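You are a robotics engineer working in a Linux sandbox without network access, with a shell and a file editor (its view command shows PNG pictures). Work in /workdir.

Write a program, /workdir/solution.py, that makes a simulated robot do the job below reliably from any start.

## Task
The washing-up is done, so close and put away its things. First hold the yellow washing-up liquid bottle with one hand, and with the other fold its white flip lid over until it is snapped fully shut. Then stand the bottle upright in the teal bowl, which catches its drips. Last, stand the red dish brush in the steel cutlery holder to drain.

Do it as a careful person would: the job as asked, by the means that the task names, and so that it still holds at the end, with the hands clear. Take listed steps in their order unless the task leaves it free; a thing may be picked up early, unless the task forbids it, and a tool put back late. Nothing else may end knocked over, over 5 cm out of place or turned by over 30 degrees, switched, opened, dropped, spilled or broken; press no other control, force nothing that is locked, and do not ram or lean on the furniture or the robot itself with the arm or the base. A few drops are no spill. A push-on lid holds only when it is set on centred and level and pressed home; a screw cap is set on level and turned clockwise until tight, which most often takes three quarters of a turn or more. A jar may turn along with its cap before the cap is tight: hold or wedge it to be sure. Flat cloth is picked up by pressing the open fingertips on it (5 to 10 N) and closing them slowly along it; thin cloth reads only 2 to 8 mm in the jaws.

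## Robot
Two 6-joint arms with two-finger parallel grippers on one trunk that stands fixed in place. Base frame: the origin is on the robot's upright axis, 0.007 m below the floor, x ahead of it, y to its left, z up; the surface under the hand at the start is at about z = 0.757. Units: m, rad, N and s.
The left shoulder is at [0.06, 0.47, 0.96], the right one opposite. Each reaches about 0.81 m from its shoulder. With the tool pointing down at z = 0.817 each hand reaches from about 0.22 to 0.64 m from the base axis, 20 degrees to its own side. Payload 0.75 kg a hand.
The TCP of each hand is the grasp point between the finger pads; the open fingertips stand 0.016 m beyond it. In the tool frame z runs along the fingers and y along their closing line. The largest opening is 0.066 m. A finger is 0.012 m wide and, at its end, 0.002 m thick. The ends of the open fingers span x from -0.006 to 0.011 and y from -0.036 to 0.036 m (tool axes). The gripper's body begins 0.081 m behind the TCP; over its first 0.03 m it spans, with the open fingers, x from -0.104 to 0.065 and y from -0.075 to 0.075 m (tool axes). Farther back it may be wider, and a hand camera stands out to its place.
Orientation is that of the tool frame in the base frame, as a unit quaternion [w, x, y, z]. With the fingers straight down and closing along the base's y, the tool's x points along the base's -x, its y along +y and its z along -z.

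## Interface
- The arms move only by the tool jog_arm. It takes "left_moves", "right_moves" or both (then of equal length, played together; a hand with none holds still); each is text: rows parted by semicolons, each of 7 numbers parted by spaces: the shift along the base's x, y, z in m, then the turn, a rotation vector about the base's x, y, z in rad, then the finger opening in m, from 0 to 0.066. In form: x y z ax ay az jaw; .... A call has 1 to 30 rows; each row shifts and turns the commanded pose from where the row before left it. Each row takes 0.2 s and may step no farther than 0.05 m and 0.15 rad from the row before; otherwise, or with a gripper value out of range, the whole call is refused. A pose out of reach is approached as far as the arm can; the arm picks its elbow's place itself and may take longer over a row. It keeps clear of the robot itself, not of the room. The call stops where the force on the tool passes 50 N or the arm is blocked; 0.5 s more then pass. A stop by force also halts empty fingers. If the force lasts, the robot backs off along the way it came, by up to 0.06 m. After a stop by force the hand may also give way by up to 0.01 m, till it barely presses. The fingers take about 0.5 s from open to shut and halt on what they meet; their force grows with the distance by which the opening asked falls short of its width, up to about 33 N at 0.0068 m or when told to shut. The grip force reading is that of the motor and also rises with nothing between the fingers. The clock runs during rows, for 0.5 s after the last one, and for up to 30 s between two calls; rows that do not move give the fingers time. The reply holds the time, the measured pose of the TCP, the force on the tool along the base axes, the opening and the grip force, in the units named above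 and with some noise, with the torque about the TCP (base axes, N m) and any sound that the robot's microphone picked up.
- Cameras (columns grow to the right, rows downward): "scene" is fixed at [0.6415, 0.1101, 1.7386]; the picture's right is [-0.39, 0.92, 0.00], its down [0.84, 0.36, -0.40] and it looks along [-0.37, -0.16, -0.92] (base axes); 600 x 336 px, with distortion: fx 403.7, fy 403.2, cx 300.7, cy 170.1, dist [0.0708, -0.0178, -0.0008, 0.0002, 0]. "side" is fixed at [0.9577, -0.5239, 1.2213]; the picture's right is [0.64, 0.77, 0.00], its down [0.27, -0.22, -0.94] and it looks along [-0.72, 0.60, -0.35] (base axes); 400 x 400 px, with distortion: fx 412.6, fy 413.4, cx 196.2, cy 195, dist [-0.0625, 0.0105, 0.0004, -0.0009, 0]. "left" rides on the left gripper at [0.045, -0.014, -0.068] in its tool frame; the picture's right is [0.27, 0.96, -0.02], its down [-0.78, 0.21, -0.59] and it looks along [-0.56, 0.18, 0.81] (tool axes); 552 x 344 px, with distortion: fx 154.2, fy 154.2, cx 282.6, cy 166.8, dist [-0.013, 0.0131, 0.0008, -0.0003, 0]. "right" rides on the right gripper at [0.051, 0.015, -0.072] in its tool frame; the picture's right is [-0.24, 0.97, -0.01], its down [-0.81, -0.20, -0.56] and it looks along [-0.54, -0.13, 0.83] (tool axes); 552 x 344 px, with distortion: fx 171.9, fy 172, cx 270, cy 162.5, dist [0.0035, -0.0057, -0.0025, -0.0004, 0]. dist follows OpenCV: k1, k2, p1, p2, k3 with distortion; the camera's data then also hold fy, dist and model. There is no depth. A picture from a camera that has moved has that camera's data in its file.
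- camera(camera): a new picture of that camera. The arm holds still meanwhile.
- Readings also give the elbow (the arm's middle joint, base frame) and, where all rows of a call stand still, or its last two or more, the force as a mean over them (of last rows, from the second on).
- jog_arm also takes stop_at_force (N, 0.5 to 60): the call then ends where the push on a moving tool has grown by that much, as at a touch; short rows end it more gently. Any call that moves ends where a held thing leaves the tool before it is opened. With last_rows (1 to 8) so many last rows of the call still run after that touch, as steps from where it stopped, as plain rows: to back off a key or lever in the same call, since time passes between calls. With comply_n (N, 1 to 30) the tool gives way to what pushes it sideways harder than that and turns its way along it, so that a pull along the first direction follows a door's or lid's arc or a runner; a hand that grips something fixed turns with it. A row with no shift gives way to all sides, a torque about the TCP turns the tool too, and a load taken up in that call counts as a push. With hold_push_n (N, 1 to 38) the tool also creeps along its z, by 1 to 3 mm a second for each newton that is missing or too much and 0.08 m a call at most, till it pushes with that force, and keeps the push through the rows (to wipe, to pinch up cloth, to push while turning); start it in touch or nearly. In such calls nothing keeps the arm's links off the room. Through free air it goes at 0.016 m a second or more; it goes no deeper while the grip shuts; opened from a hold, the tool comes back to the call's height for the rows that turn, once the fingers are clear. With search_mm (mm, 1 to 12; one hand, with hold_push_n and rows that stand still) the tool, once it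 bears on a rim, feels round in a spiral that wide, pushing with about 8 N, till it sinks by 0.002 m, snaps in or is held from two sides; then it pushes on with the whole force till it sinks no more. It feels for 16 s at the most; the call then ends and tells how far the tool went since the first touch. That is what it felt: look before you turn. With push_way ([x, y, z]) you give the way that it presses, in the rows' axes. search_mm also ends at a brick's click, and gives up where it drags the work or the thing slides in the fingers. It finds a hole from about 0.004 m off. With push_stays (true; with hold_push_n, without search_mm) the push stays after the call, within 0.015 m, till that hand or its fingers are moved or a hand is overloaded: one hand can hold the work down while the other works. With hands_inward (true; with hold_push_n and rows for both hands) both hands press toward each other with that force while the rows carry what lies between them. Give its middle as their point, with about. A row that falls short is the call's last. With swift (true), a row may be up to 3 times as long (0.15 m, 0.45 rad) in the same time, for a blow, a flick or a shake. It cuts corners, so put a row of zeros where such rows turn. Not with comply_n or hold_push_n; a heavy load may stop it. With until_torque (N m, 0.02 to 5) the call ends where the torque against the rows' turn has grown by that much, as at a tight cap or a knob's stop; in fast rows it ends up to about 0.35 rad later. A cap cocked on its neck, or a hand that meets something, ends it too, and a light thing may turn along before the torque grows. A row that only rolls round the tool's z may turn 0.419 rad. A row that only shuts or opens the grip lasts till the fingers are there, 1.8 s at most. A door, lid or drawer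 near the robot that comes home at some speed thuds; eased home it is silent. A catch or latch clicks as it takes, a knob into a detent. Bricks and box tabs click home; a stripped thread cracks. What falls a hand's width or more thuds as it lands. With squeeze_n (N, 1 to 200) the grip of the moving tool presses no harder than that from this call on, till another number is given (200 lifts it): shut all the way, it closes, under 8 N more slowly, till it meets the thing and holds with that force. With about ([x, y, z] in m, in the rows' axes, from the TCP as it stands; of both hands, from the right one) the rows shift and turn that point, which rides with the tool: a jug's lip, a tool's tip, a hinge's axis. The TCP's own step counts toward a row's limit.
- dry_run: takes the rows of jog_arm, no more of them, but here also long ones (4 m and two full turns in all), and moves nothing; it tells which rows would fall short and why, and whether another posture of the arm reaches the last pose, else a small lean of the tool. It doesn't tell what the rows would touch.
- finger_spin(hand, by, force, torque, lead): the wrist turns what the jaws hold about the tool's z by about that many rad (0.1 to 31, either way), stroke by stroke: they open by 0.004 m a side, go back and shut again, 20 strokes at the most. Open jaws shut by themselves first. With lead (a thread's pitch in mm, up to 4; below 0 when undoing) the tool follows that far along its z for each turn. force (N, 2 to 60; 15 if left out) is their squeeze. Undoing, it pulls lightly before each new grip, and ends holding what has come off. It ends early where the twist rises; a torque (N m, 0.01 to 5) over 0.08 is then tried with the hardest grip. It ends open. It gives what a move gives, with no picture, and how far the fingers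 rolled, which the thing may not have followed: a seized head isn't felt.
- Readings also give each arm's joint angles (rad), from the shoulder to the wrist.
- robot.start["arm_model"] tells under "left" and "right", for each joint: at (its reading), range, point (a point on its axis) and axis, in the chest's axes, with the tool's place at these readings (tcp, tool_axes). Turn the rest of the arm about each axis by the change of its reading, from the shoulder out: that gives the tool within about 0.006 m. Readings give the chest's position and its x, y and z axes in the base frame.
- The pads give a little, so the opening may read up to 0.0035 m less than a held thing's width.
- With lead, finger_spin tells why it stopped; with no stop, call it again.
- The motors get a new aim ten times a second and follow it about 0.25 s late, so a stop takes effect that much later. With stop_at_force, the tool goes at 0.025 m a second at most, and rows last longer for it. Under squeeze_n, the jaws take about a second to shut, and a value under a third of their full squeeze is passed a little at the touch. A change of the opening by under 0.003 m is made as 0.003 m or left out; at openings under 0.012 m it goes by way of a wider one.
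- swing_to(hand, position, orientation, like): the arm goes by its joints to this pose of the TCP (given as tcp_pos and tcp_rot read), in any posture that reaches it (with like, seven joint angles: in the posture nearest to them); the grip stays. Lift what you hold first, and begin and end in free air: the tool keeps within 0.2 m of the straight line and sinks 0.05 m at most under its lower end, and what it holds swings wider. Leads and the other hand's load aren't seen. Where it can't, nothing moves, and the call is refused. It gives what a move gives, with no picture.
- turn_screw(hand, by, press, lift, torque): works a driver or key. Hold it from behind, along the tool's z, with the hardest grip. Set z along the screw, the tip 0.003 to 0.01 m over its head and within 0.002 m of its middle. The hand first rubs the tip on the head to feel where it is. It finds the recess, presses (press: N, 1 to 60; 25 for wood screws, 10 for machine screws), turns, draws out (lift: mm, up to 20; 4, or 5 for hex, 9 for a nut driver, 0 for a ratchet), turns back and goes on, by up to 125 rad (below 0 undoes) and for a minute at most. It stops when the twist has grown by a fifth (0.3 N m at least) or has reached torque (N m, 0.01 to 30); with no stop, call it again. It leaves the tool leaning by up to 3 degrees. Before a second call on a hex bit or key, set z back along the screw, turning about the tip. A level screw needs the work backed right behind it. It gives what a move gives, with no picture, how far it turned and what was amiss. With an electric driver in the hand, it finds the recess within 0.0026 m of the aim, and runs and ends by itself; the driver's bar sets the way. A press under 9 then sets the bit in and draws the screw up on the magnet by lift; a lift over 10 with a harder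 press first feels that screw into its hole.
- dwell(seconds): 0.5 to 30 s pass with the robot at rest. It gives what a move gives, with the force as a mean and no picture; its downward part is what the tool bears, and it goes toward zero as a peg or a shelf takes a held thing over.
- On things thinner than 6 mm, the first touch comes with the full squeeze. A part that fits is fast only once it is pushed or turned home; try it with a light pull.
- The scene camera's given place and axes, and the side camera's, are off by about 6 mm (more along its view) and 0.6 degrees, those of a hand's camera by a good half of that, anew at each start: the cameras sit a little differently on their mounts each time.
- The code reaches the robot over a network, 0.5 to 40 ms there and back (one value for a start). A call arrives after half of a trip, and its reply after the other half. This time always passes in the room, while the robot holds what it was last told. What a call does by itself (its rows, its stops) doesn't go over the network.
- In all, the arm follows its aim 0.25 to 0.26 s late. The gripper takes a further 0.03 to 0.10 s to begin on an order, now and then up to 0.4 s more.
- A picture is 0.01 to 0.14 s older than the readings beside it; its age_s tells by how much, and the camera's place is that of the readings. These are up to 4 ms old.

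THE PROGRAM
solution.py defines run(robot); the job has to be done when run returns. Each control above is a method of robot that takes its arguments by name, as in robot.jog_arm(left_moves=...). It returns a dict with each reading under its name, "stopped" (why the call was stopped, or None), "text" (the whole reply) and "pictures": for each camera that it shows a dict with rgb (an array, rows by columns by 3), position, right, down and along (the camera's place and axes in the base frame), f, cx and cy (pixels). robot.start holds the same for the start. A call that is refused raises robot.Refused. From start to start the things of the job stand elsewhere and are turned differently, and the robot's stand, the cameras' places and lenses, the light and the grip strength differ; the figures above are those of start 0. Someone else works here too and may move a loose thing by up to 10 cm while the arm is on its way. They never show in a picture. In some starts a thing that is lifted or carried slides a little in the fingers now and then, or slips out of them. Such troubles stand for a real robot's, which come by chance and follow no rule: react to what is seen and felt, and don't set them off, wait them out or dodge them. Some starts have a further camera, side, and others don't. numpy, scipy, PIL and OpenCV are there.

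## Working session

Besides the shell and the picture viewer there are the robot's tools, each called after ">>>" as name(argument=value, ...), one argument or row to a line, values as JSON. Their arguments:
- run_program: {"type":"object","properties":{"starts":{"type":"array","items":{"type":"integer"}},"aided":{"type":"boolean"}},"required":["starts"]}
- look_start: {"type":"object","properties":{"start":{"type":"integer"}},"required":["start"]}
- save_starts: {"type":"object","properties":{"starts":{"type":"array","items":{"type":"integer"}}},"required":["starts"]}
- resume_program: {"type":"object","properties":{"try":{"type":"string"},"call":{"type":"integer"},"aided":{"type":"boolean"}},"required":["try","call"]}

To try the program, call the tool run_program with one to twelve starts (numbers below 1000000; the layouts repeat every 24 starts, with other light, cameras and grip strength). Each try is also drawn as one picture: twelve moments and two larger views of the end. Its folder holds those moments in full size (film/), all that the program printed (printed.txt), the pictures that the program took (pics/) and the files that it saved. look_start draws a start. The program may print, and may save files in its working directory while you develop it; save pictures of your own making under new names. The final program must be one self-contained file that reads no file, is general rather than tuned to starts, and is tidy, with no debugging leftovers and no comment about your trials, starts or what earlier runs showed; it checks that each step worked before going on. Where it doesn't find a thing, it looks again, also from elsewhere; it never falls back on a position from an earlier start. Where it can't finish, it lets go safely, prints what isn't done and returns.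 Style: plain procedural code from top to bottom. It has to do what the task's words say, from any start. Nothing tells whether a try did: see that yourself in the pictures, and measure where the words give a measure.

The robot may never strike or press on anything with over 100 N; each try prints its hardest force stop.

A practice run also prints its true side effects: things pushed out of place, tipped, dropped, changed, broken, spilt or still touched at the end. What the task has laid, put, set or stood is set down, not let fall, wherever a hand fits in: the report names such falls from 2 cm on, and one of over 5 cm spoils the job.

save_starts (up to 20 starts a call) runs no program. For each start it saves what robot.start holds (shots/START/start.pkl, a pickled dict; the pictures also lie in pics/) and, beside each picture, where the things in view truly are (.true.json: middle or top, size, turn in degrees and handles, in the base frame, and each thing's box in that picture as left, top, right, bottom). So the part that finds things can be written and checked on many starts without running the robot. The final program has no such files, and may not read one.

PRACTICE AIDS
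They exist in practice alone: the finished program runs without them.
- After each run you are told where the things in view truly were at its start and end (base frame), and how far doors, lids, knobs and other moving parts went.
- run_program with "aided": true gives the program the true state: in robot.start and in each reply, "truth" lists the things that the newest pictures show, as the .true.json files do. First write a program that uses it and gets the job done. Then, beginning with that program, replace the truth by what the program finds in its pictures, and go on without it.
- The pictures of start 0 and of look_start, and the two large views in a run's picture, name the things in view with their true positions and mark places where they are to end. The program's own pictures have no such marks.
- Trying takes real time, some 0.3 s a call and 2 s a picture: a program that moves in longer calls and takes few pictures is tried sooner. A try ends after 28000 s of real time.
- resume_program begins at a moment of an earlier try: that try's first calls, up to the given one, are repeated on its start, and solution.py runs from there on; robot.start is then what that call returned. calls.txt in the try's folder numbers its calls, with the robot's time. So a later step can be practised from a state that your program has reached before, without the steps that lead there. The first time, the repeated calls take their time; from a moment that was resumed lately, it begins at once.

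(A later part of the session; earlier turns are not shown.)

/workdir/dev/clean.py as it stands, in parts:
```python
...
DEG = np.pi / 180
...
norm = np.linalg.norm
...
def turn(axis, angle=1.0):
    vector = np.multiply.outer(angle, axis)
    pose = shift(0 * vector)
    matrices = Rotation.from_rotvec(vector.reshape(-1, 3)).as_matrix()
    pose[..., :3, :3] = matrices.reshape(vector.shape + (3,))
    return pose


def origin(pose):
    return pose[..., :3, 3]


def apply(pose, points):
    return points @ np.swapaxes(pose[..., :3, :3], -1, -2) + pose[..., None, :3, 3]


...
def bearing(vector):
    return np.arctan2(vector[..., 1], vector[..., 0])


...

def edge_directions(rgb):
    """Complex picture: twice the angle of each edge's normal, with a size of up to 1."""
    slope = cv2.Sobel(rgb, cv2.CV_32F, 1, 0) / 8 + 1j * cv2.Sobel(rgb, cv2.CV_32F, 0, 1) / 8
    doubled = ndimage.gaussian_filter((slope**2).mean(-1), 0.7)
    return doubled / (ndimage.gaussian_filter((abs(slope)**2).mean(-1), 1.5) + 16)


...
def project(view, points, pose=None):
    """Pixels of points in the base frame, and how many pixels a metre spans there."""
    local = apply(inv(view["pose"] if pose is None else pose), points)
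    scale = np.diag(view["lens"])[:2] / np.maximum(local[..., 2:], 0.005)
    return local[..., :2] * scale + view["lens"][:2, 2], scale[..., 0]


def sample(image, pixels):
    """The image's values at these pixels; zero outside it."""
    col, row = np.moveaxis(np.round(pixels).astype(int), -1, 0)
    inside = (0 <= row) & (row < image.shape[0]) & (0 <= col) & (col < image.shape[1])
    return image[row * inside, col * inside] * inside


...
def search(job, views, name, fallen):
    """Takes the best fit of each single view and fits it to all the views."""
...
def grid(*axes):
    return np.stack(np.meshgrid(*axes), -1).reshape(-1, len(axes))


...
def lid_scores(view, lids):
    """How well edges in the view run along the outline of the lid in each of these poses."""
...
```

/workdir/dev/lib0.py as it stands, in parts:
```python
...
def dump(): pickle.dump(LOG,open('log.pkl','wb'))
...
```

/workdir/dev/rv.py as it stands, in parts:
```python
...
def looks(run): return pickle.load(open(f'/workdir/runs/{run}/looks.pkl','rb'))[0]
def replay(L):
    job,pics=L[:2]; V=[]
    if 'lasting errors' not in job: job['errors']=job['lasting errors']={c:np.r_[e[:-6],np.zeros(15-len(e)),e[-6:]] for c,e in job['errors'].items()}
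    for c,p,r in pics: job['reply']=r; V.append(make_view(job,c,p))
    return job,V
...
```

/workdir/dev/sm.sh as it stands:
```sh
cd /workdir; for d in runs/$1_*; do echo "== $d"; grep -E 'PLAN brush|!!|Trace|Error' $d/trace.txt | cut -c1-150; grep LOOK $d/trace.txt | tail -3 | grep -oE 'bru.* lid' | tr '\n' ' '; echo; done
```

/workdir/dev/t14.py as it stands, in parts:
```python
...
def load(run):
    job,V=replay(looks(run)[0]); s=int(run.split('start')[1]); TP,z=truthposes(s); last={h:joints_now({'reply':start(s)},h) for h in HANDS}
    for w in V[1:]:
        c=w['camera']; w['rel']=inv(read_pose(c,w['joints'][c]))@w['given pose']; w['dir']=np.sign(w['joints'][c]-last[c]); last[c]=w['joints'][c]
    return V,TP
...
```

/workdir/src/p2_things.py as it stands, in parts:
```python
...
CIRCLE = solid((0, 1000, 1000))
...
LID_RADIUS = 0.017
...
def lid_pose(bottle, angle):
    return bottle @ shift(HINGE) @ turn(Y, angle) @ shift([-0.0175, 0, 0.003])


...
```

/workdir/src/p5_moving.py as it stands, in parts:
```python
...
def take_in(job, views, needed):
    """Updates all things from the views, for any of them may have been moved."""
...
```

>>> run_program(
  starts=[14,18,20,21,22,23,29,30],
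  aided=true,
)

```text
start 14: the program ran to its end; ended at 228 s after 167 calls; force stops 0; side effects: none; picture: runs/013_start14/film.png
truly, at the start (base frame, m): washing-up liquid bottle middle [0.478, -0.069, 0.843], turned -42.0 degrees; flip lid middle [0.503, -0.092, 0.942], turned to 150.0 degrees (shut 0.0, open 150.0); bowl top [0.544, 0.139, 0.76], turned 153.0 degrees; dish brush middle [0.314, -0.196, 0.773], turned 93.0 degrees; spoon holder top [0.516, -0.298, 0.757], turned 134.0 degrees; steel spoon holder middle [0.516, -0.298, 0.811], turned 134.0 degrees; steel wok turner middle [0.546, -0.514, 0.854], turned -154.0 degrees; teal bowl middle [0.544, 0.139, 0.791], turned 153.0 degrees; big wash pot middle [0.46, -0.557, 0.816], turned -99.0 degrees
truly, at the end (base frame, m): washing-up liquid bottle middle [0.537, 0.135, 0.85]; flip lid middle [0.537, 0.135, 0.946], turned to 0.0 degrees (shut 0.0, open 150.0); dish brush middle [0.498, -0.272, 0.865], turned -63.0 degrees; spoon holder top [0.515, -0.299, 0.757], turned 133.0 degrees; blue tap lever middle [0.397, -0.674, 1.205], turned to 0.0 degrees (shut 0.0, open 90.0); steel spoon holder middle [0.515, -0.299, 0.811], turned 133.0 degrees; steel wok turner middle [0.546, -0.514, 0.854], turned -154.0 degrees; big wash pot middle [0.46, -0.557, 0.816], turned -99.0 degrees
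truly, parts that move: flip lid turns from 0 (shut) to 150 (open) degrees: 150 at the start, 0 to 150 on the way, 0 at the end; blue tap lever turns from 0 (shut) to 90 (open) degrees: 0 at the start, 0 to 0 on the way, 0 at the end
Done: shut the lid; stand the bottle in the bowl; stand the brush in the holder

start 18: the program ran to its end; ended at 223 s after 165 calls; force stops 0; side effects: none; picture: runs/013_start18/film.png
truly, at the start (base frame, m): washing-up liquid bottle middle [0.472, -0.142, 0.85], turned -132.0 degrees; flip lid middle [0.451, -0.166, 0.952], turned to 138.5 degrees (shut 0.0, open 150.0); bowl top [0.579, 0.004, 0.767], turned -68.0 degrees; dish brush middle [0.315, -0.334, 0.779], turned 85.0 degrees; spoon holder top [0.475, -0.405, 0.764], turned -29.0 degrees; steel spoon holder middle [0.475, -0.405, 0.817], turned -29.0 degrees; flask cup middle [0.638, -0.532, 0.992], turned -1.0 degrees
truly, at the end (base frame, m): washing-up liquid bottle middle [0.584, 0.0, 0.857]; flip lid middle [0.584, 0.001, 0.952], turned to 0.0 degrees (shut 0.0, open 150.0); dish brush middle [0.463, -0.378, 0.872], turned -71.0 degrees; spoon holder top [0.476, -0.408, 0.764], turned -29.0 degrees; steel spoon holder middle [0.476, -0.408, 0.817], turned -29.0 degrees; flask cup middle [0.638, -0.532, 0.992], turned -1.0 degrees; big wash pot middle [0.392, -0.683, 0.823], turned -150.0 degrees; steel wok turner middle [0.48, -0.722, 0.861], turned 155.0 degrees; blue tap lever middle [0.343, -0.803, 1.212], turned to 0.0 degrees (shut 0.0, open 90.0); vacuum flask middle [0.638, -0.532, 0.886], turned -1.0 degrees
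truly, parts that move: flip lid turns from 0 (shut) to 150 (open) degrees: 138.5 at the start, 0 to 138.5 on the way, 0 at the end; soap dispenser pump slides from 0 (shut) to 13 (open) mm: -0 at the start, -0 to -0 on the way, -0 at the end; blue tap lever turns from 0 (shut) to 90 (open) degrees: 0 at the start, 0 to 0 on the way, 0 at the end
Done: shut the lid; stand the bottle in the bowl; stand the brush in the holder

start 20: the program ran to its end; ended at 226 s after 164 calls; force stops 0; side effects: none; picture: runs/013_start20/film.png
truly, at the start (base frame, m): washing-up liquid bottle middle [0.389, -0.025, 0.849], turned 79.0 degrees; flip lid middle [0.395, 0.007, 0.951], turned to 138.9 degrees (shut 0.0, open 150.0); bowl top [0.574, 0.158, 0.766], turned 33.0 degrees; dish brush middle [0.29, -0.073, 0.779], turned -95.0 degrees; spoon holder top [0.496, -0.169, 0.763], turned -115.0 degrees; steel spoon holder middle [0.496, -0.169, 0.816], turned -115.0 degrees; flask cup middle [0.612, -0.386, 0.991], turned 19.0 degrees; teal bowl middle [0.574, 0.158, 0.796], turned 33.0 degrees; vacuum flask middle [0.612, -0.386, 0.885], turned 19.0 degrees
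truly, at the end (base frame, m): washing-up liquid bottle middle [0.576, 0.16, 0.856]; flip lid middle [0.576, 0.159, 0.951], turned to 0.0 degrees (shut 0.0, open 150.0); bowl top [0.574, 0.158, 0.766], turned 33.0 degrees; dish brush middle [0.468, -0.148, 0.879], turned -40.0 degrees; spoon holder top [0.496, -0.169, 0.763], turned -115.0 degrees; flask cup middle [0.612, -0.386, 0.991], turned 19.0 degrees; steel spoon holder middle [0.496, -0.169, 0.816], turned -115.0 degrees; steel wok turner middle [0.505, -0.522, 0.86], turned -156.0 degrees; blue tap lever middle [0.344, -0.689, 1.211], turned to 0.0 degrees (shut 0.0, open 90.0); big wash pot middle [0.417, -0.562, 0.822], turned -102.0 degrees; vacuum flask middle [0.612, -0.386, 0.885], turned 19.0 degrees
truly, parts that move: flip lid turns from 0 (shut) to 150 (open) degrees: 138.9 at the start, 0 to 138.9 on the way, 0 at the end; blue tap lever turns from 0 (shut) to 90 (open) degrees: 0 at the start, 0 to 0 on the way, 0 at the end
Done: shut the lid; stand the bottle in the bowl; stand the brush in the holder

start 21: the program ran to its end; ended at 295 s after 210 calls; force stops 0; side effects: none; picture: runs/013_start21/film.png
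truly, at the start (base frame, m): washing-up liquid bottle middle [0.449, -0.025, 0.832], turned -11.0 degrees; flip lid middle [0.482, -0.031, 0.93], turned to 150.0 degrees (shut 0.0, open 150.0); bowl top [0.262, 0.167, 0.749], turned -83.0 degrees; dish brush middle [0.276, -0.165, 0.762], turned -76.0 degrees; spoon holder top [0.442, -0.256, 0.746], turned 84.0 degrees; teal bowl middle [0.262, 0.167, 0.779], turned -83.0 degrees; steel spoon holder middle [0.442, -0.256, 0.799], turned 84.0 degrees
truly, at the end (base frame, m): washing-up liquid bottle middle [0.257, 0.169, 0.839]; flip lid middle [0.257, 0.169, 0.934], turned to 0.0 degrees (shut 0.0, open 150.0); bowl top [0.262, 0.167, 0.749], turned -83.0 degrees; dish brush middle [0.428, -0.225, 0.856], turned -77.0 degrees; spoon holder top [0.442, -0.256, 0.746], turned 84.0 degrees; teal bowl middle [0.262, 0.167, 0.779], turned -83.0 degrees; steel spoon holder middle [0.442, -0.256, 0.799], turned 84.0 degrees; steel wok turner middle [0.49, -0.465, 0.843], turned -134.0 degrees; blue tap lever middle [0.334, -0.685, 1.194], turned to 0.0 degrees (shut 0.0, open 90.0); big wash pot middle [0.423, -0.535, 0.805], turned -80.0 degrees
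truly, parts that move: flip lid turns from 0 (shut) to 150 (open) degrees: 150 at the start, 0 to 150 on the way, 0 at the end; blue tap lever turns from 0 (shut) to 90 (open) degrees: 0 at the start, 0 to 0 on the way, 0 at the end
Done: shut the lid; stand the bottle in the bowl; stand the brush in the holder

start 22: the program ran to its end; ended at 392 s after 292 calls; force stops 0; side effects: none; picture: runs/013_start22/film.png
truly, at the start (base frame, m): washing-up liquid bottle middle [0.414, -0.142, 0.833], turned 116.0 degrees; flip lid middle [0.4, -0.112, 0.931], turned to 150.0 degrees (shut 0.0, open 150.0); bowl top [0.385, 0.214, 0.75], turned 20.0 degrees; dish brush middle [0.294, -0.204, 0.762], turned 95.0 degrees; spoon holder top [0.436, -0.266, 0.747], turned 2.0 degrees; teal bowl middle [0.385, 0.214, 0.78], turned 20.0 degrees; steel spoon holder middle [0.436, -0.266, 0.8], turned 2.0 degrees; steel wok turner middle [0.456, -0.464, 0.844], turned -146.0 degrees; big wash pot middle [0.377, -0.519, 0.806], turned -92.0 degrees
truly, at the end (base frame, m): washing-up liquid bottle middle [0.385, 0.214, 0.84]; flip lid middle [0.385, 0.214, 0.935], turned to 0.0 degrees (shut 0.0, open 150.0); bowl top [0.385, 0.214, 0.75], turned 20.0 degrees; dish brush middle [0.449, -0.228, 0.867], turned -117.0 degrees; steel wok turner middle [0.456, -0.464, 0.844], turned -146.0 degrees; steel spoon holder middle [0.436, -0.266, 0.8], turned 2.0 degrees; big wash pot middle [0.377, -0.519, 0.806], turned -92.0 degrees; teal bowl middle [0.385, 0.214, 0.78], turned 20.0 degrees
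truly, parts that move: flip lid turns from 0 (shut) to 150 (open) degrees: 150 at the start, 0 to 150 on the way, 0 at the end; blue tap lever turns from 0 (shut) to 90 (open) degrees: 0 at the start, 0 to 0 on the way, 0 at the end
Trouble: the lid is not where it was
Trouble: the lid is not where it was
Done: shut the lid; stand the bottle in the bowl; stand the brush in the holder

start 23: the program ran to its end; ended at 338 s after 250 calls; force stops 0; side effects: none; picture: runs/013_start23/film.png
truly, at the start (base frame, m): washing-up liquid bottle middle [0.385, -0.212, 0.849], turned 37.0 degrees; flip lid middle [0.411, -0.192, 0.949], turned to 143.9 degrees (shut 0.0, open 150.0); bowl top [0.453, 0.13, 0.766], turned -82.0 degrees; dish brush middle [0.272, -0.176, 0.779], turned 84.0 degrees; spoon holder top [0.518, -0.241, 0.763], turned -83.0 degrees; blue tap lever middle [0.338, -0.66, 1.211], turned to 0.0 degrees (shut 0.0, open 90.0); steel spoon holder middle [0.518, -0.241, 0.816], turned -83.0 degrees
truly, at the end (base frame, m): washing-up liquid bottle middle [0.45, 0.13, 0.856]; flip lid middle [0.45, 0.13, 0.951], turned to 0.0 degrees (shut 0.0, open 150.0); dish brush middle [0.519, -0.203, 0.883], turned -99.0 degrees; spoon holder top [0.518, -0.241, 0.763], turned -83.0 degrees; blue tap lever middle [0.338, -0.66, 1.211], turned to 0.0 degrees (shut 0.0, open 90.0); big wash pot middle [0.405, -0.541, 0.822], turned -142.0 degrees; steel wok turner middle [0.497, -0.567, 0.86], turned 163.0 degrees; steel spoon holder middle [0.518, -0.241, 0.816], turned -83.0 degrees; teal bowl middle [0.453, 0.13, 0.796], turned -82.0 degrees
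truly, parts that move: flip lid turns from 0 (shut) to 150 (open) degrees: 143.9 at the start, 0 to 143.9 on the way, 0 at the end; blue tap lever turns from 0 (shut) to 90 (open) degrees: 0 at the start, 0 to 0 on the way, 0 at the end; soap dispenser pump slides from 0 (shut) to 13 (open) mm: -0 at the start, -0 to -0 on the way, -0 at the end
Trouble: the lid is not where it was
Done: shut the lid; stand the bottle in the bowl; stand the brush in the holder

start 29: the program ran to its end; ended at 319 s after 234 calls; force stops 0; side effects: none; picture: runs/013_start29/film.png
truly, at the start (base frame, m): washing-up liquid bottle middle [0.436, -0.006, 0.842], turned 153.0 degrees; flip lid middle [0.406, 0.009, 0.941], turned to 150.0 degrees (shut 0.0, open 150.0); bowl top [0.389, 0.165, 0.759], turned -149.0 degrees; dish brush middle [0.317, -0.169, 0.772], turned 80.0 degrees; spoon holder top [0.551, -0.167, 0.756], turned -10.0 degrees; teal bowl middle [0.389, 0.165, 0.79], turned -149.0 degrees; steel spoon holder middle [0.551, -0.167, 0.81], turned -10.0 degrees; steel wok turner middle [0.575, -0.373, 0.853], turned -144.0 degrees; big wash pot middle [0.497, -0.43, 0.815], turned -90.0 degrees
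truly, at the end (base frame, m): washing-up liquid bottle middle [0.388, 0.16, 0.849]; flip lid middle [0.388, 0.159, 0.945], turned to 0.0 degrees (shut 0.0, open 150.0); bowl top [0.389, 0.165, 0.759], turned -149.0 degrees; dish brush middle [0.535, -0.195, 0.865], turned 54.0 degrees; spoon holder top [0.551, -0.167, 0.756], turned -10.0 degrees; blue tap lever middle [0.443, -0.584, 1.204], turned to 0.0 degrees (shut 0.0, open 90.0); teal bowl middle [0.389, 0.165, 0.79], turned -149.0 degrees; big wash pot middle [0.497, -0.43, 0.815], turned -90.0 degrees; steel wok turner middle [0.575, -0.373, 0.853], turned -144.0 degrees; steel spoon holder middle [0.551, -0.167, 0.81], turned -10.0 degrees
truly, parts that move: flip lid turns from 0 (shut) to 150 (open) degrees: 150 at the start, 0 to 150 on the way, 0 at the end; blue tap lever turns from 0 (shut) to 90 (open) degrees: 0 at the start, 0 to 0 on the way, 0 at the end
Trouble: the lid is not where it was
Done: shut the lid; stand the bottle in the bowl; stand the brush in the holder

start 30: the program ran to its end; ended at 729 s after 461 calls; force stops 0; side effects: none; picture: runs/013_start30/film.png
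truly, at the start (base frame, m): washing-up liquid bottle middle [0.493, -0.17, 0.837], turned 150.0 degrees; flip lid middle [0.464, -0.153, 0.936], turned to 150.0 degrees (shut 0.0, open 150.0); bowl top [0.418, -0.008, 0.754], turned 90.0 degrees; dish brush middle [0.29, -0.092, 0.767], turned 85.0 degrees; spoon holder top [0.416, -0.333, 0.751], turned 41.0 degrees; teal bowl middle [0.418, -0.008, 0.785], turned 90.0 degrees; steel spoon holder middle [0.416, -0.333, 0.805], turned 41.0 degrees; flask cup middle [0.596, -0.458, 0.979], turned 33.0 degrees; vacuum flask middle [0.596, -0.458, 0.874], turned 33.0 degrees; blue tap lever middle [0.334, -0.7, 1.199], turned to 0.0 degrees (shut 0.0, open 90.0); big wash pot middle [0.375, -0.556, 0.81], turned -143.0 degrees; steel wok turner middle [0.467, -0.583, 0.848], turned 163.0 degrees
truly, at the end (base frame, m): washing-up liquid bottle middle [0.455, -0.13, 0.837]; flip lid middle [0.442, -0.102, 0.941], turned to 131.0 degrees (shut 0.0, open 150.0); bowl top [0.418, -0.008, 0.754], turned 90.0 degrees; dish brush middle [0.29, -0.092, 0.767], turned 85.0 degrees; spoon holder top [0.416, -0.333, 0.751], turned 41.0 degrees; steel spoon holder middle [0.416, -0.333, 0.805], turned 41.0 degrees; big wash pot middle [0.375, -0.556, 0.81], turned -143.0 degrees; flask cup middle [0.596, -0.458, 0.979], turned 33.0 degrees
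truly, parts that move: flip lid turns from 0 (shut) to 150 (open) degrees: 150 at the start, 131 to 150 on the way, 131 at the end; blue tap lever turns from 0 (shut) to 90 (open) degrees: 0 at the start, 0 to 0 on the way, 0 at the end
Not done: shut the lid; stand the bottle in the bowl; stand the brush in the holder
```

```bash
cd /workdir; sh dev/sm.sh 013 | cut -c1-200; for s in 22 23 29; do echo == $s; grep -E 'LOOK|FOLD|PLAN' runs/013_start$s/trace.txt | sed -E 's/ bow.* lid/ lid/; s/ play.*//' | head -14 | cut -c1-150; done;  echo == 30; grep -E 'FOLD|PLAN' runs/013_start30/trace.txt | head -12 | cut -c1-150
```

```text
== runs/013_start14
PLAN brush right b1 m0.02 c1.3 q[ 0.7  0.4  2.1 -0.   0.7 -1. ] [555,-263,877]y-116
brue[9,5,6]y-117 t82 q0.87 hole[7,5,3] q0.77 lid brue[9,4,4]y-111 t86 q0.99 hole[7,5,3] q0.33 lid brue[5,3,10]y-66 t117 q0.97 hole[7,4,3] q0.89 lid 
== runs/013_start18
PLAN brush right b1 m0.02 c1.3 q[ 0.4  0.2  2.4 -0.   0.5 -1.2] [511,-380,879]y-128
brue[0,1,1]y-130 t83 q0.90 hole[-3,2,-2] q0.81 lid brue[0,0,1]y-121 t87 q0.86 hole[-4,3,-2] q0.29 lid brue[-4,4,10]y-77 t118 q1.00 hole[-4,3,-2] q1.16 lid 
== runs/013_start20
PLAN brush right b1 m0.02 c1.3 q[ 1.1  0.8  1.3 -0.   1.1 -0.3] [492,-162,886]y-36
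brue[2,3,2]y-38 t100 q0.83 hole[1,2,-2] q1.22 lid brue[-2,5,2]y-40 t98 q0.81 hole[2,2,-2] q0.66 lid brue[2,4,1]y-41 t108 q0.90 hole[1,4,-2] q1.28 lid 
== runs/013_start21
PLAN brush right b1 m0.02 c4.2 q[ 1.1  0.8  1.4 -0.1  1.3 -0.8] [487,-240,865]y-140
PLAN brush right b1 m0.02 c2.1 q[ 1.1  0.9  1.3 -0.3  1.2 -0.7] [483,-231,865]y-128
brue[4,3,6]y-123 t86 q0.90 hole[2,3,3] q0.75 lid brue[4,0,-1]y-125 t85 q0.92 hol[443,-253,749] q0.29 lid brue[-1,1,14]y-102 t86 q0.73 hole[2,3,3] q0.95 lid 
== runs/013_start22
PLAN brush right b1 m0.008 c1.3 q[ 0.8  0.4  2.2 -0.   0.5 -0.9] [467,-235,862]y-116
brue[-1,-4,-4]y-117 t84 q0.88 hole[-4,-1,-1] q0.80 lid brue[-1,-2,-1]y-112 t85 q0.97 hole[-4,-1,-1] q0.57 lid brue[0,-1,1]y-112 t86 q0.95 hol[433,-267,746] q1.20 lid 
== runs/013_start23
PLAN brush right b1 m0.02 c3.6 q[ 0.7  0.4  2.1  0.3  0.9 -0.9] [542,-205,876]y-104
brue[-1,2,1]y-101 t84 q0.96 hole[-1,-2,-4] q0.69 lid brue[-1,-2,-2]y-101 t84 q1.00 hole[-1,-2,-4] q0.43 lid brue[-1,0,0]y-95 t89 q0.95 hole[-1,-1,-4] q1.08 lid 
== runs/013_start29
PLAN brush right b1 m0.02 c1.3 q[ 0.8  0.4  2.1 -0.   0.7 -0.6] [571,-206,872]y92
brue[-2,5,1]y97 t81 q0.90 hole[1,4,-1] q0.68 lid brue[0,3,1]y88 t85 q0.93 hole[-2,6,-1] q0.68 lid brue[-3,3,8]y49 t108 q0.99 hole[-1,4,-1] q0.69 lid 
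== runs/013_start30
brue[-1,-3,0]y85 t0 q0.97 hole[1,0,0] q0.61 lid brue[-1,-3,0]y85 t0 q1.00 hole[7,-7,0] q0.49 lid brue[-1,-2,0]y85 t0 q1.00 hole[8,-9,0] q0.41 lid 
== 22
LOOK 0 38.6 bote[-3,-2,-1]y112 t0 q0.96 lid 150 (150 y115) 4.9s
FOLD ['right b-1 m0.02 c0.0 q[ 1.1  0.5  2.1  1.  -1.2 -0.4]', 'left b1 m0.02 c1.6 ang[ 0. 38.]']
LOOK 1 53.6 bote[-3,-2,-1]y114 t0 q0.94 lid 145 (150 y115) 1.0s
LOOK 2 60.5 bote[-3,-2,-2]y114 t0 q0.99 lid 145 (150 y115) 1.2s
LOOK 3 72.7 bote[-4,-2,-3]y-86 t1 q0.80 lid 20 (150 y111) 1.2s
LOOK 4 124.0 bote[-4,-1,-1]y103 t0 q0.96 lid 150 (150 y107) 5.4s
FOLD ['right b-1 m0.02 c0.0 q[ 1.2  0.6  2.   1.3 -1.2 -0.5]', 'left b1 m0.02 c1.6 ang[ 0. 38.]']
LOOK 5 135.8 bote[-4,-1,-1]y108 t0 q0.94 lid 145 (150 y107) 1.3s
LOOK 6 143.9 bote[-4,-1,-1]y105 t0 q0.98 lid 145 (150 y107) 1.4s
LOOK 7 156.0 bote[-4,-2,-5]y-94 t1 q0.78 lid 20 (150 y104) 1.3s
LOOK 8 208.9 bote[-3,-1,-1]y90 t0 q0.94 lid 150 (150 y94) 4.8s
FOLD ['right b-1 m0.02 c0.0 q[ 1.1  0.5  2.1  1.  -1.1 -0.4]', 'left b1 m0.02 c1.4 ang[24. 38.]']
LOOK 9 219.9 bote[-3,-1,-1]y93 t0 q0.97 lid 145 (150 y94) 1.1s
LOOK 10 227.6 bote[-3,-1,-1]y93 t0 q0.96 lid 145 (150 y94) 1.1s
== 23
LOOK 0 37.5 bote[-4,-1,-4]y34 t0 q0.92 lid 145 (143 y36) 5.1s
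FOLD None
PLAN bottle right b-1 m0.02 c0.5 q[ 1.1  0.6  1.9  1.8 -1.5 -0.6] [406,-75,755]y105
LOOK 1 53.9 bote[-4,-1,-4]y34 t0 q0.99 lid 140 (143 y36) 1.2s
LOOK 2 61.8 bote[-4,0,-4]y38 t0 q0.96 lid 140 (143 y36) 1.2s
LOOK 3 85.1 bote[-4,-1,-4]y124 t0 q0.89 lid 140 (143 y121) 1.1s
FOLD ['right b-1 m0.02 c0.3 q[ 1.   0.5  2.1  0.7 -0.9 -0.3]', 'left b1 m0.02 c-0.1 ang[ 0. 48.]']
LOOK 4 92.3 bote[-4,-1,-4]y121 t0 q0.94 lid 135 (143 y121) 1.0s
LOOK 5 99.9 bote[-4,-1,-4]y121 t0 q0.99 lid 145 (143 y121) 1.2s
LOOK 6 110.9 bote[-4,0,-7]y-58 t0 q0.96 lid 25 (143 y121) 1.3s
LOOK 7 163.8 bote[-4,-1,-4]y88 t0 q0.92 lid 145 (143 y88) 5.2s
FOLD ['right b-1 m0.02 c0.0 q[ 1.2  0.6  1.8  1.4 -1.2 -0.7]', 'left b1 m0.02 c-0.1 ang[12. 38.]']
LOOK 8 175.4 bote[-4,-1,-4]y86 t0 q0.97 lid 140 (143 y88) 1.1s
LOOK 9 182.3 bote[-4,-1,-4]y86 t0 q0.95 lid 140 (143 y88) 1.1s
== 29
LOOK 0 38.2 bote[-4,3,-1]y151 t0 q0.94 lid 150 (150 y152) 5.3s
FOLD ['right b-1 m0.02 c1.0 q[ 0.9  0.6  1.9 -0.2 -0.7  0.1]', 'left b1 m0.02 c-0.8 ang[ 0. 48.]']
LOOK 1 53.6 bote[-4,4,-1]y147 t0 q0.95 lid 150 (150 y152) 1.2s
LOOK 2 61.2 bote[-4,4,-1]y150 t0 q0.95 lid 145 (150 y152) 1.1s
LOOK 3 75.4 bote[-4,3,-3]y-19 t2 q0.85 lid 25 (150 y146) 1.1s
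LOOK 4 136.3 bote[-4,2,-1]y89 t0 q0.95 lid 150 (150 y89) 6.1s
FOLD ['right b-1 m0.02 c0.0 q[ 1.3  0.8  1.6  1.5 -1.2 -0.8]', 'left b1 m0.02 c-0.5 ang[ 0. 48.]']
LOOK 5 148.8 bote[-4,2,-1]y89 t0 q0.97 lid 150 (150 y89) 1.2s
LOOK 6 156.0 bote[-3,2,-1]y90 t0 q0.99 lid 150 (150 y89) 1.3s
LOOK 7 167.3 bote[-3,4,-3]y90 t2 q0.98 lid 125 (150 y90) 1.3s
LOOK 8 186.1 bote[-3,6,-1]y87 t1 q0.94 lid 5 (0 y91) 1.1s
LOOK 9 200.5 bote[-4,3,-1]y90 t0 q1.00 lid 5 (0 y90) 1.0s
PLAN bottle left b-1 m0.02 c0.5 q[-1.2  0.7  1.6 -1.5 -1.   1. ] [384,168,758]y108
LOOK 10 207.9 bote[-4,3,-1]y93 t0 q0.99 lid 5 (0 y90) 1.1s
== 30
FOLD None
PLAN bottle right b-1 m0.02 c0.0 q[ 0.9  0.5  2.   0.9 -1.  -0.5] [455,-154,747]y135
FOLD None
PLAN bottle right b-1 m0.02 c0.0 q[ 1.   0.6  2.   1.2 -1.1 -0.6] [427,-137,747]y135
FOLD None
PLAN bottle right b-1 m0.02 c0.0 q[ 1.1  0.6  2.   1.2 -1.1 -0.6] [433,-140,747]y135
FOLD None
PLAN bottle right b-1 m0.02 c0.0 q[ 1.1  0.6  1.9  1.4 -1.2 -0.7] [440,-143,747]y135
FOLD None
PLAN bottle right b-1 m0.02 c0.0 q[ 1.1  0.6  2.   1.2 -1.2 -0.6] [434,-143,747]y135
FOLD None
PLAN bottle right b-1 m0.02 c0.0 q[ 1.1  0.6  2.   1.2 -1.1 -0.6] [441,-142,747]y135
```

```bash
cd /workdir/dev; cat rv.py; python rv.py 013_start23:6:bottle 013_start22:3:bottle 013_start29:3:bottle
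```

```text
import sys
from common import *
from clean import *
np.set_printoptions(suppress=True,precision=2,linewidth=200)
def looks(run): return pickle.load(open(f'/workdir/runs/{run}/looks.pkl','rb'))[0]
def replay(L):
    job,pics=L[:2]; V=[]
    if 'lasting errors' not in job: job['errors']=job['lasting errors']={c:np.r_[e[:-6],np.zeros(15-len(e)),e[-6:]] for c,e in job['errors'].items()}
    for c,p,r in pics: job['reply']=r; V.append(make_view(job,c,p))
    return job,V
def draw(job,v,zoom=None,name=None):
    im=np.clip(v['rgb'],0,255).astype(np.uint8)[:,:,::-1].copy()
    cv2.drawContours(im,cv2.findContours((~v['clear']).astype(np.uint8),cv2.RETR_LIST,1)[0],-1,(255,0,255),1)
    k=1;o=np.zeros(2)
    if zoom is not None:
        u,sc=project(v,np.array([zoom[0]])); k=170/(sc[0]*zoom[1]); o=170-k*u[0]
        if k<0.8: k=1;o=np.zeros(2)
        else: im=cv2.warpAffine(im,np.c_[np.eye(2)*k,o],(340,340),flags=cv2.INTER_CUBIC)
    for n,P in job['things'].items():
        for part in PARTS[n]+([apply(lid_pose(np.eye(4),job['lid']),solid((-3,17,17),(3,17,17)))] if n=='bottle' else []):
            if apply(inv(v['pose'])@P,part)[:,2].min()>0: cv2.polylines(im,[cv2.convexHull(np.round((project(v,apply(P,part))[0]*k+o)*16).astype(np.int32))],True,(255,0,0),1,cv2.LINE_AA,4)
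    if name in COLOURS:
        for u in match_outline(v,name,job['things'][name],2.8)[1]: cv2.circle(im,tuple((u*k+o).round().astype(int).tolist()),1,(0,0,255) if name!='brush' else (0,255,0),-1)
    return im
if __name__=='__main__':
    ims=[]
    for a in sys.argv[1:]:
        run,i,n=a.split(':'); job,V=replay(looks(run)[int(i)]); take_in(job,V,())
        if n in COLOURS: print(a,*agreement(job,V,n,job['things'][n]))
        ims+=[draw(job,v,(middle(n,job['things'][n]),0.17) if n else None,n) for v in (V if len(V)<4 else [V[0],V[4],V[8]])]
    sheet(ims,'/workdir/pics/a.png',3,(460,300))
013_start23:6:bottle [0.55 0.44 0.38] [0.   0.06 0.  ]
013_start22:3:bottle [0.64 0.46 0.2 ] [0.   0.16 0.16]
013_start29:3:bottle [0.39 0.58 0.28] [0.   0.14 0.08]
```

View /workdir/pics/a.png

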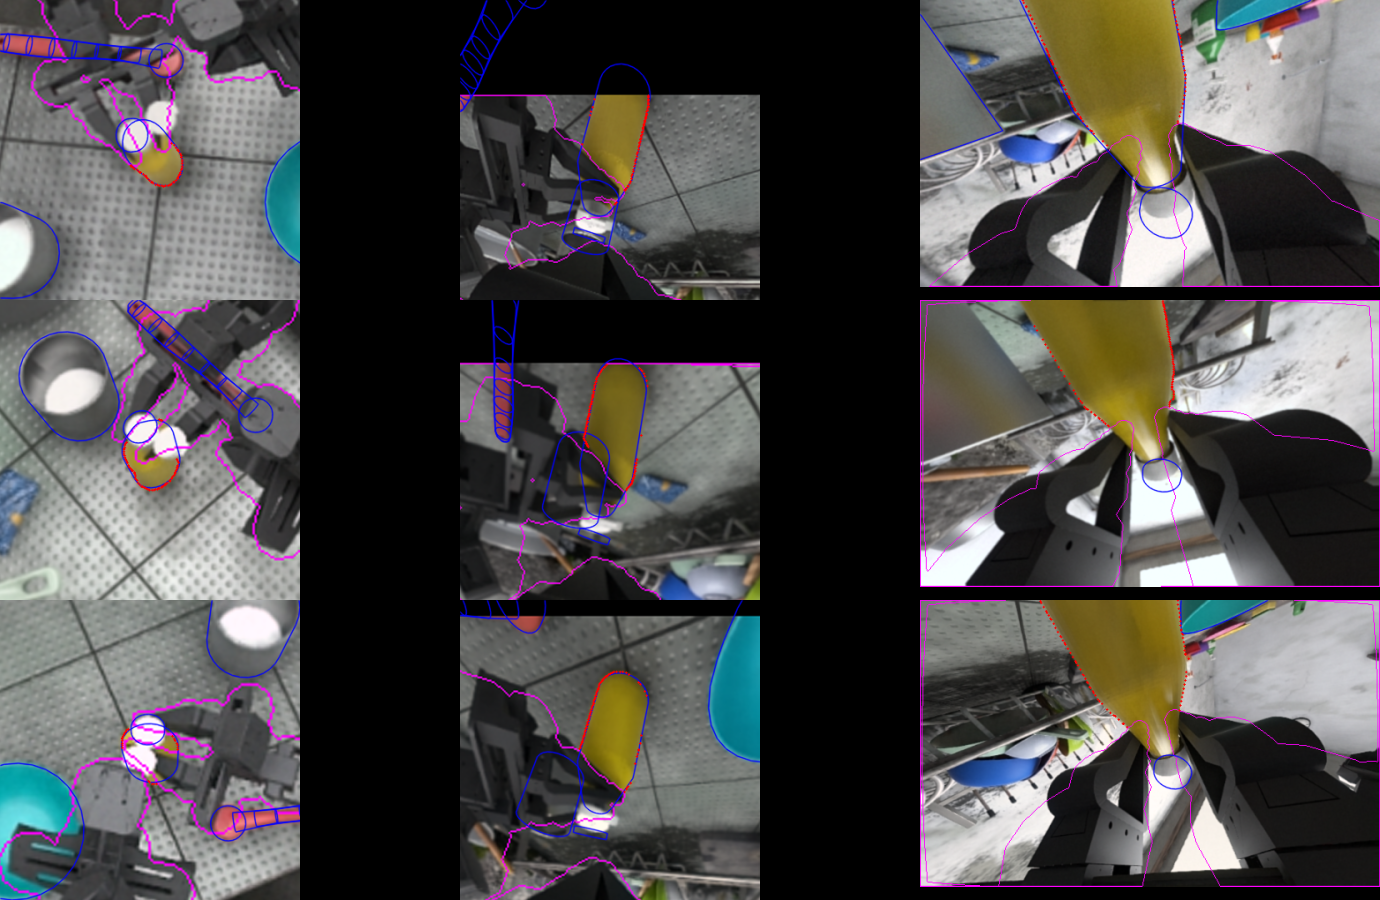

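```bash
cd /workdir/dev; cat > t19.py <<'E'
# collect looks with lid truth
from rv import *
import glob,clean
out=[]
runs=sorted(glob.glob('/workdir/runs/01[0-3]_*'))[int(sys.argv[1])::2]
for r in runs:
    n=0
    for i,L in enumerate(pickle.load(open(r+'/looks.pkl','rb'))[0][:14]):
        l=L[3].get('flip lid')
        if not l or (L[0]['shut'] and n>=1): continue
        n+=L[0]['shut']
        job,V=replay(L); job['shut']=True; take_in(job,V,L[2])
        if 'bottle' in job['unseen']: continue
        P=job['things']['bottle']; y=np.arctan2(-l['axis'][0],l['axis'][1]); P=P@turn(Z,y-bearing(P[:3,0]))
        VV=[dict(camera=v['camera'],lens=v['lens'],pose=v['pose'],clear=v['clear'],directions=v['directions'].astype(np.complex64),white=v['white'],rgb=np.clip(v['rgb'],0,255).astype(np.uint8)) for v in V]
        out.append((r.split('/')[-1]+':%d'%i,P,l['now'],VV))
pickle.dump(out,open('/tmp/lids%s.pkl'%sys.argv[1],'wb')); print(len(out))
E
(OMP_NUM_THREADS=1 python t19.py 0 & OMP_NUM_THREADS=1 python t19.py 1; wait); ls -la /tmp/lids*; free -g | head -2
```

```text
               total        used        free      shared  buff/cache   available
Mem:               3           0           3           0           0           3Traceback (most recent call last):
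  File "/workdir/dev/t19.py", line 9, in <module>
    l=L[3].get('flip lid')
      ~^^^
IndexError: tuple index out of range
Traceback (most recent call last):
  File "/workdir/dev/t19.py", line 9, in <module>
    l=L[3].get('flip lid')
      ~^^^
IndexError: tuple index out of range
ls: cannot access '/tmp/lids*': No such file or directory
```

```bash
cd /workdir/dev; python - <<'E'
s=open('t19.py').read()
s=s.replace("""        l=L[3].get('flip lid')
""","""        m=re.search(r'^LOOK %d .* lid \\d+ \\((\\d+) y(-?\\d+)\\)'%i,open(r+'/trace.txt').read(),re.M); l=m and {'now':int(m[1]),'y':int(m[2])*DEG}
""").replace("np.arctan2(-l['axis'][0],l['axis'][1])","l['y']").replace("import glob,","import re,glob,").replace("take_in(job,V,L[2])","take_in(job,V,())").replace(",rgb=np.clip(v['rgb'],0,255).astype(np.uint8)",",lo=np.clip(v['rgb'].min(-1),0,255).astype(np.uint8)")
open('t19.py','w').write(s)
E
(OMP_NUM_THREADS=1 python t19.py 0 & OMP_NUM_THREADS=1 python t19.py 1; wait) 2>&1 | tail -8; ls -la /tmp/lids*
```

```text
78
78
-rw-r--r-- 1 agent agent 716226344 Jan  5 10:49 /tmp/lids0.pkl
-rw-r--r-- 1 agent agent 682798547 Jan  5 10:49 /tmp/lids1.pkl
```

```bash
cd /workdir/dev; cat > t20.py <<'E'
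from rv import *
tw,an=grid(np.arange(-180,180,4),np.arange(0,151,5)).T*DEG
out=[]
for k in (0,1):
  for name,P,now,V in pickle.load(open('/tmp/lids%d.pkl'%k,'rb')):
    lids=lid_pose(P@turn(Z,tw),an); F=[]
    for v in V:
        ring=project(v,apply(lids,LID_RADIUS*CIRCLE))[0]; inner,sc=project(v,apply(lids,0.6*LID_RADIUS*CIRCLE[::3]))
        s=origin(v['pose'])-origin(lids); face=abs(np.sum(s*lids[:,:3,2],1))/norm(s,axis=1)
        F.append([lid_scores(v,lids),sample(v['clear'],ring).mean(1),sample(v['white']&v['clear'],inner).mean(1),sample(v['clear'],inner).mean(1),face,sc.mean(1)])
    out.append((name,now,np.array(F,np.float32)))
pickle.dump(out,open('/tmp/lidF.pkl','wb'))
E
python t20.py; cat > t21.py <<'E'
from rv import *
tw,an=grid(np.arange(-180,180,4),np.arange(0,151,5)).T
D=pickle.load(open('/tmp/lidF.pkl','rb'))
def ev(tag,f):
    m={0:[],1:[],2:[]}; te=[]
    for name,now,F in D:
        s=f(*np.moveaxis(F,1,0))
        good=(an<15) if now<10 else (abs(tw)<=12)&(abs(an-now)<=25)
        bad=(an>60) if now<10 else (abs(tw)>28)|(an<80)
        m[(now>10)+(len(F)>3 and now>10)].append(s[good].max()-s[bad].max())
        if now>10: te.append(abs(tw[np.argmax(np.where(bad,-9,s))]))
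    print(tag,*['%s n%d min %.2f p10 %.2f med %.2f |'%(('shut','open','survey')[k],len(v),min(v),np.percentile(v,10),np.median(v)) for k,v in m.items()],'tw90 %d'%np.percentile(te,90))
ev('now',lambda S,Vs,W,Vi,face,sc:S.sum(0))
near=np.interp(an,[0,30,70],[1,1,0])
for b in (0.15,0.3):
  for c in (0,0.5,0.8):
    ev('b%s c%s'%(b,c),lambda S,Vs,W,Vi,face,sc:(lambda s:s-c*near*max(s[an==0].max(),0))((S-b*Vs).sum(0)))
for b in (0.15,0.3):
  for c in (0.5,0.8):
    ev('W b%s c%s'%(b,c),lambda S,Vs,W,Vi,face,sc:(lambda s:s-c*near*max(s[an==0].max(),0))((S-b*Vs+0.4*(W-0.5*Vi)).sum(0)))
E
python t21.py
```

```text
now shut n38 min 0.04 p10 0.70 med 1.28 | open n94 min -0.53 p10 -0.20 med 0.34 | survey n24 min 2.39 p10 3.47 med 4.70 | tw90 4
b0.15 c0 shut n38 min 0.12 p10 0.59 med 1.29 | open n94 min -0.38 p10 -0.14 med 0.38 | survey n24 min 2.37 p10 3.44 med 4.73 | tw90 4
b0.15 c0.5 shut n38 min 0.00 p10 0.07 med 0.48 | open n94 min -0.17 p10 0.10 med 0.85 | survey n24 min 3.83 p10 4.54 med 5.66 | tw90 4
b0.15 c0.8 shut n38 min -0.50 p10 -0.16 med 0.06 | open n94 min -0.07 p10 0.13 med 1.07 | survey n24 min 4.17 p10 4.60 med 5.86 | tw90 4
b0.3 c0 shut n38 min 0.21 p10 0.47 med 1.18 | open n94 min -0.34 p10 -0.02 med 0.44 | survey n24 min 2.35 p10 3.35 med 4.55 | tw90 4
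b0.3 c0.5 shut n38 min 0.09 p10 0.21 med 0.61 | open n94 min -0.15 p10 0.08 med 0.67 | survey n24 min 3.03 p10 3.85 med 5.03 | tw90 4
b0.3 c0.8 shut n38 min -0.26 p10 0.02 med 0.28 | open n94 min -0.10 p10 0.10 med 0.81 | survey n24 min 3.15 p10 4.12 med 5.25 | tw90 4
W b0.15 c0.5 shut n38 min 0.12 p10 0.23 med 0.66 | open n94 min 0.09 p10 0.26 med 0.97 | survey n24 min 4.76 p10 5.27 med 6.83 | tw90 4
W b0.15 c0.8 shut n38 min -0.42 p10 -0.16 med 0.23 | open n94 min 0.09 p10 0.40 med 1.24 | survey n24 min 5.28 p10 5.84 med 7.65 | tw90 4
W b0.3 c0.5 shut n38 min 0.18 p10 0.26 med 0.79 | open n94 min 0.07 p10 0.25 med 0.85 | survey n24 min 3.96 p10 4.73 med 6.00 | tw90 4
W b0.3 c0.8 shut n38 min -0.18 p10 -0.01 med 0.40 | open n94 min 0.14 p10 0.37 med 1.00 | survey n24 min 4.73 p10 5.37 med 6.76 | tw90 4
```

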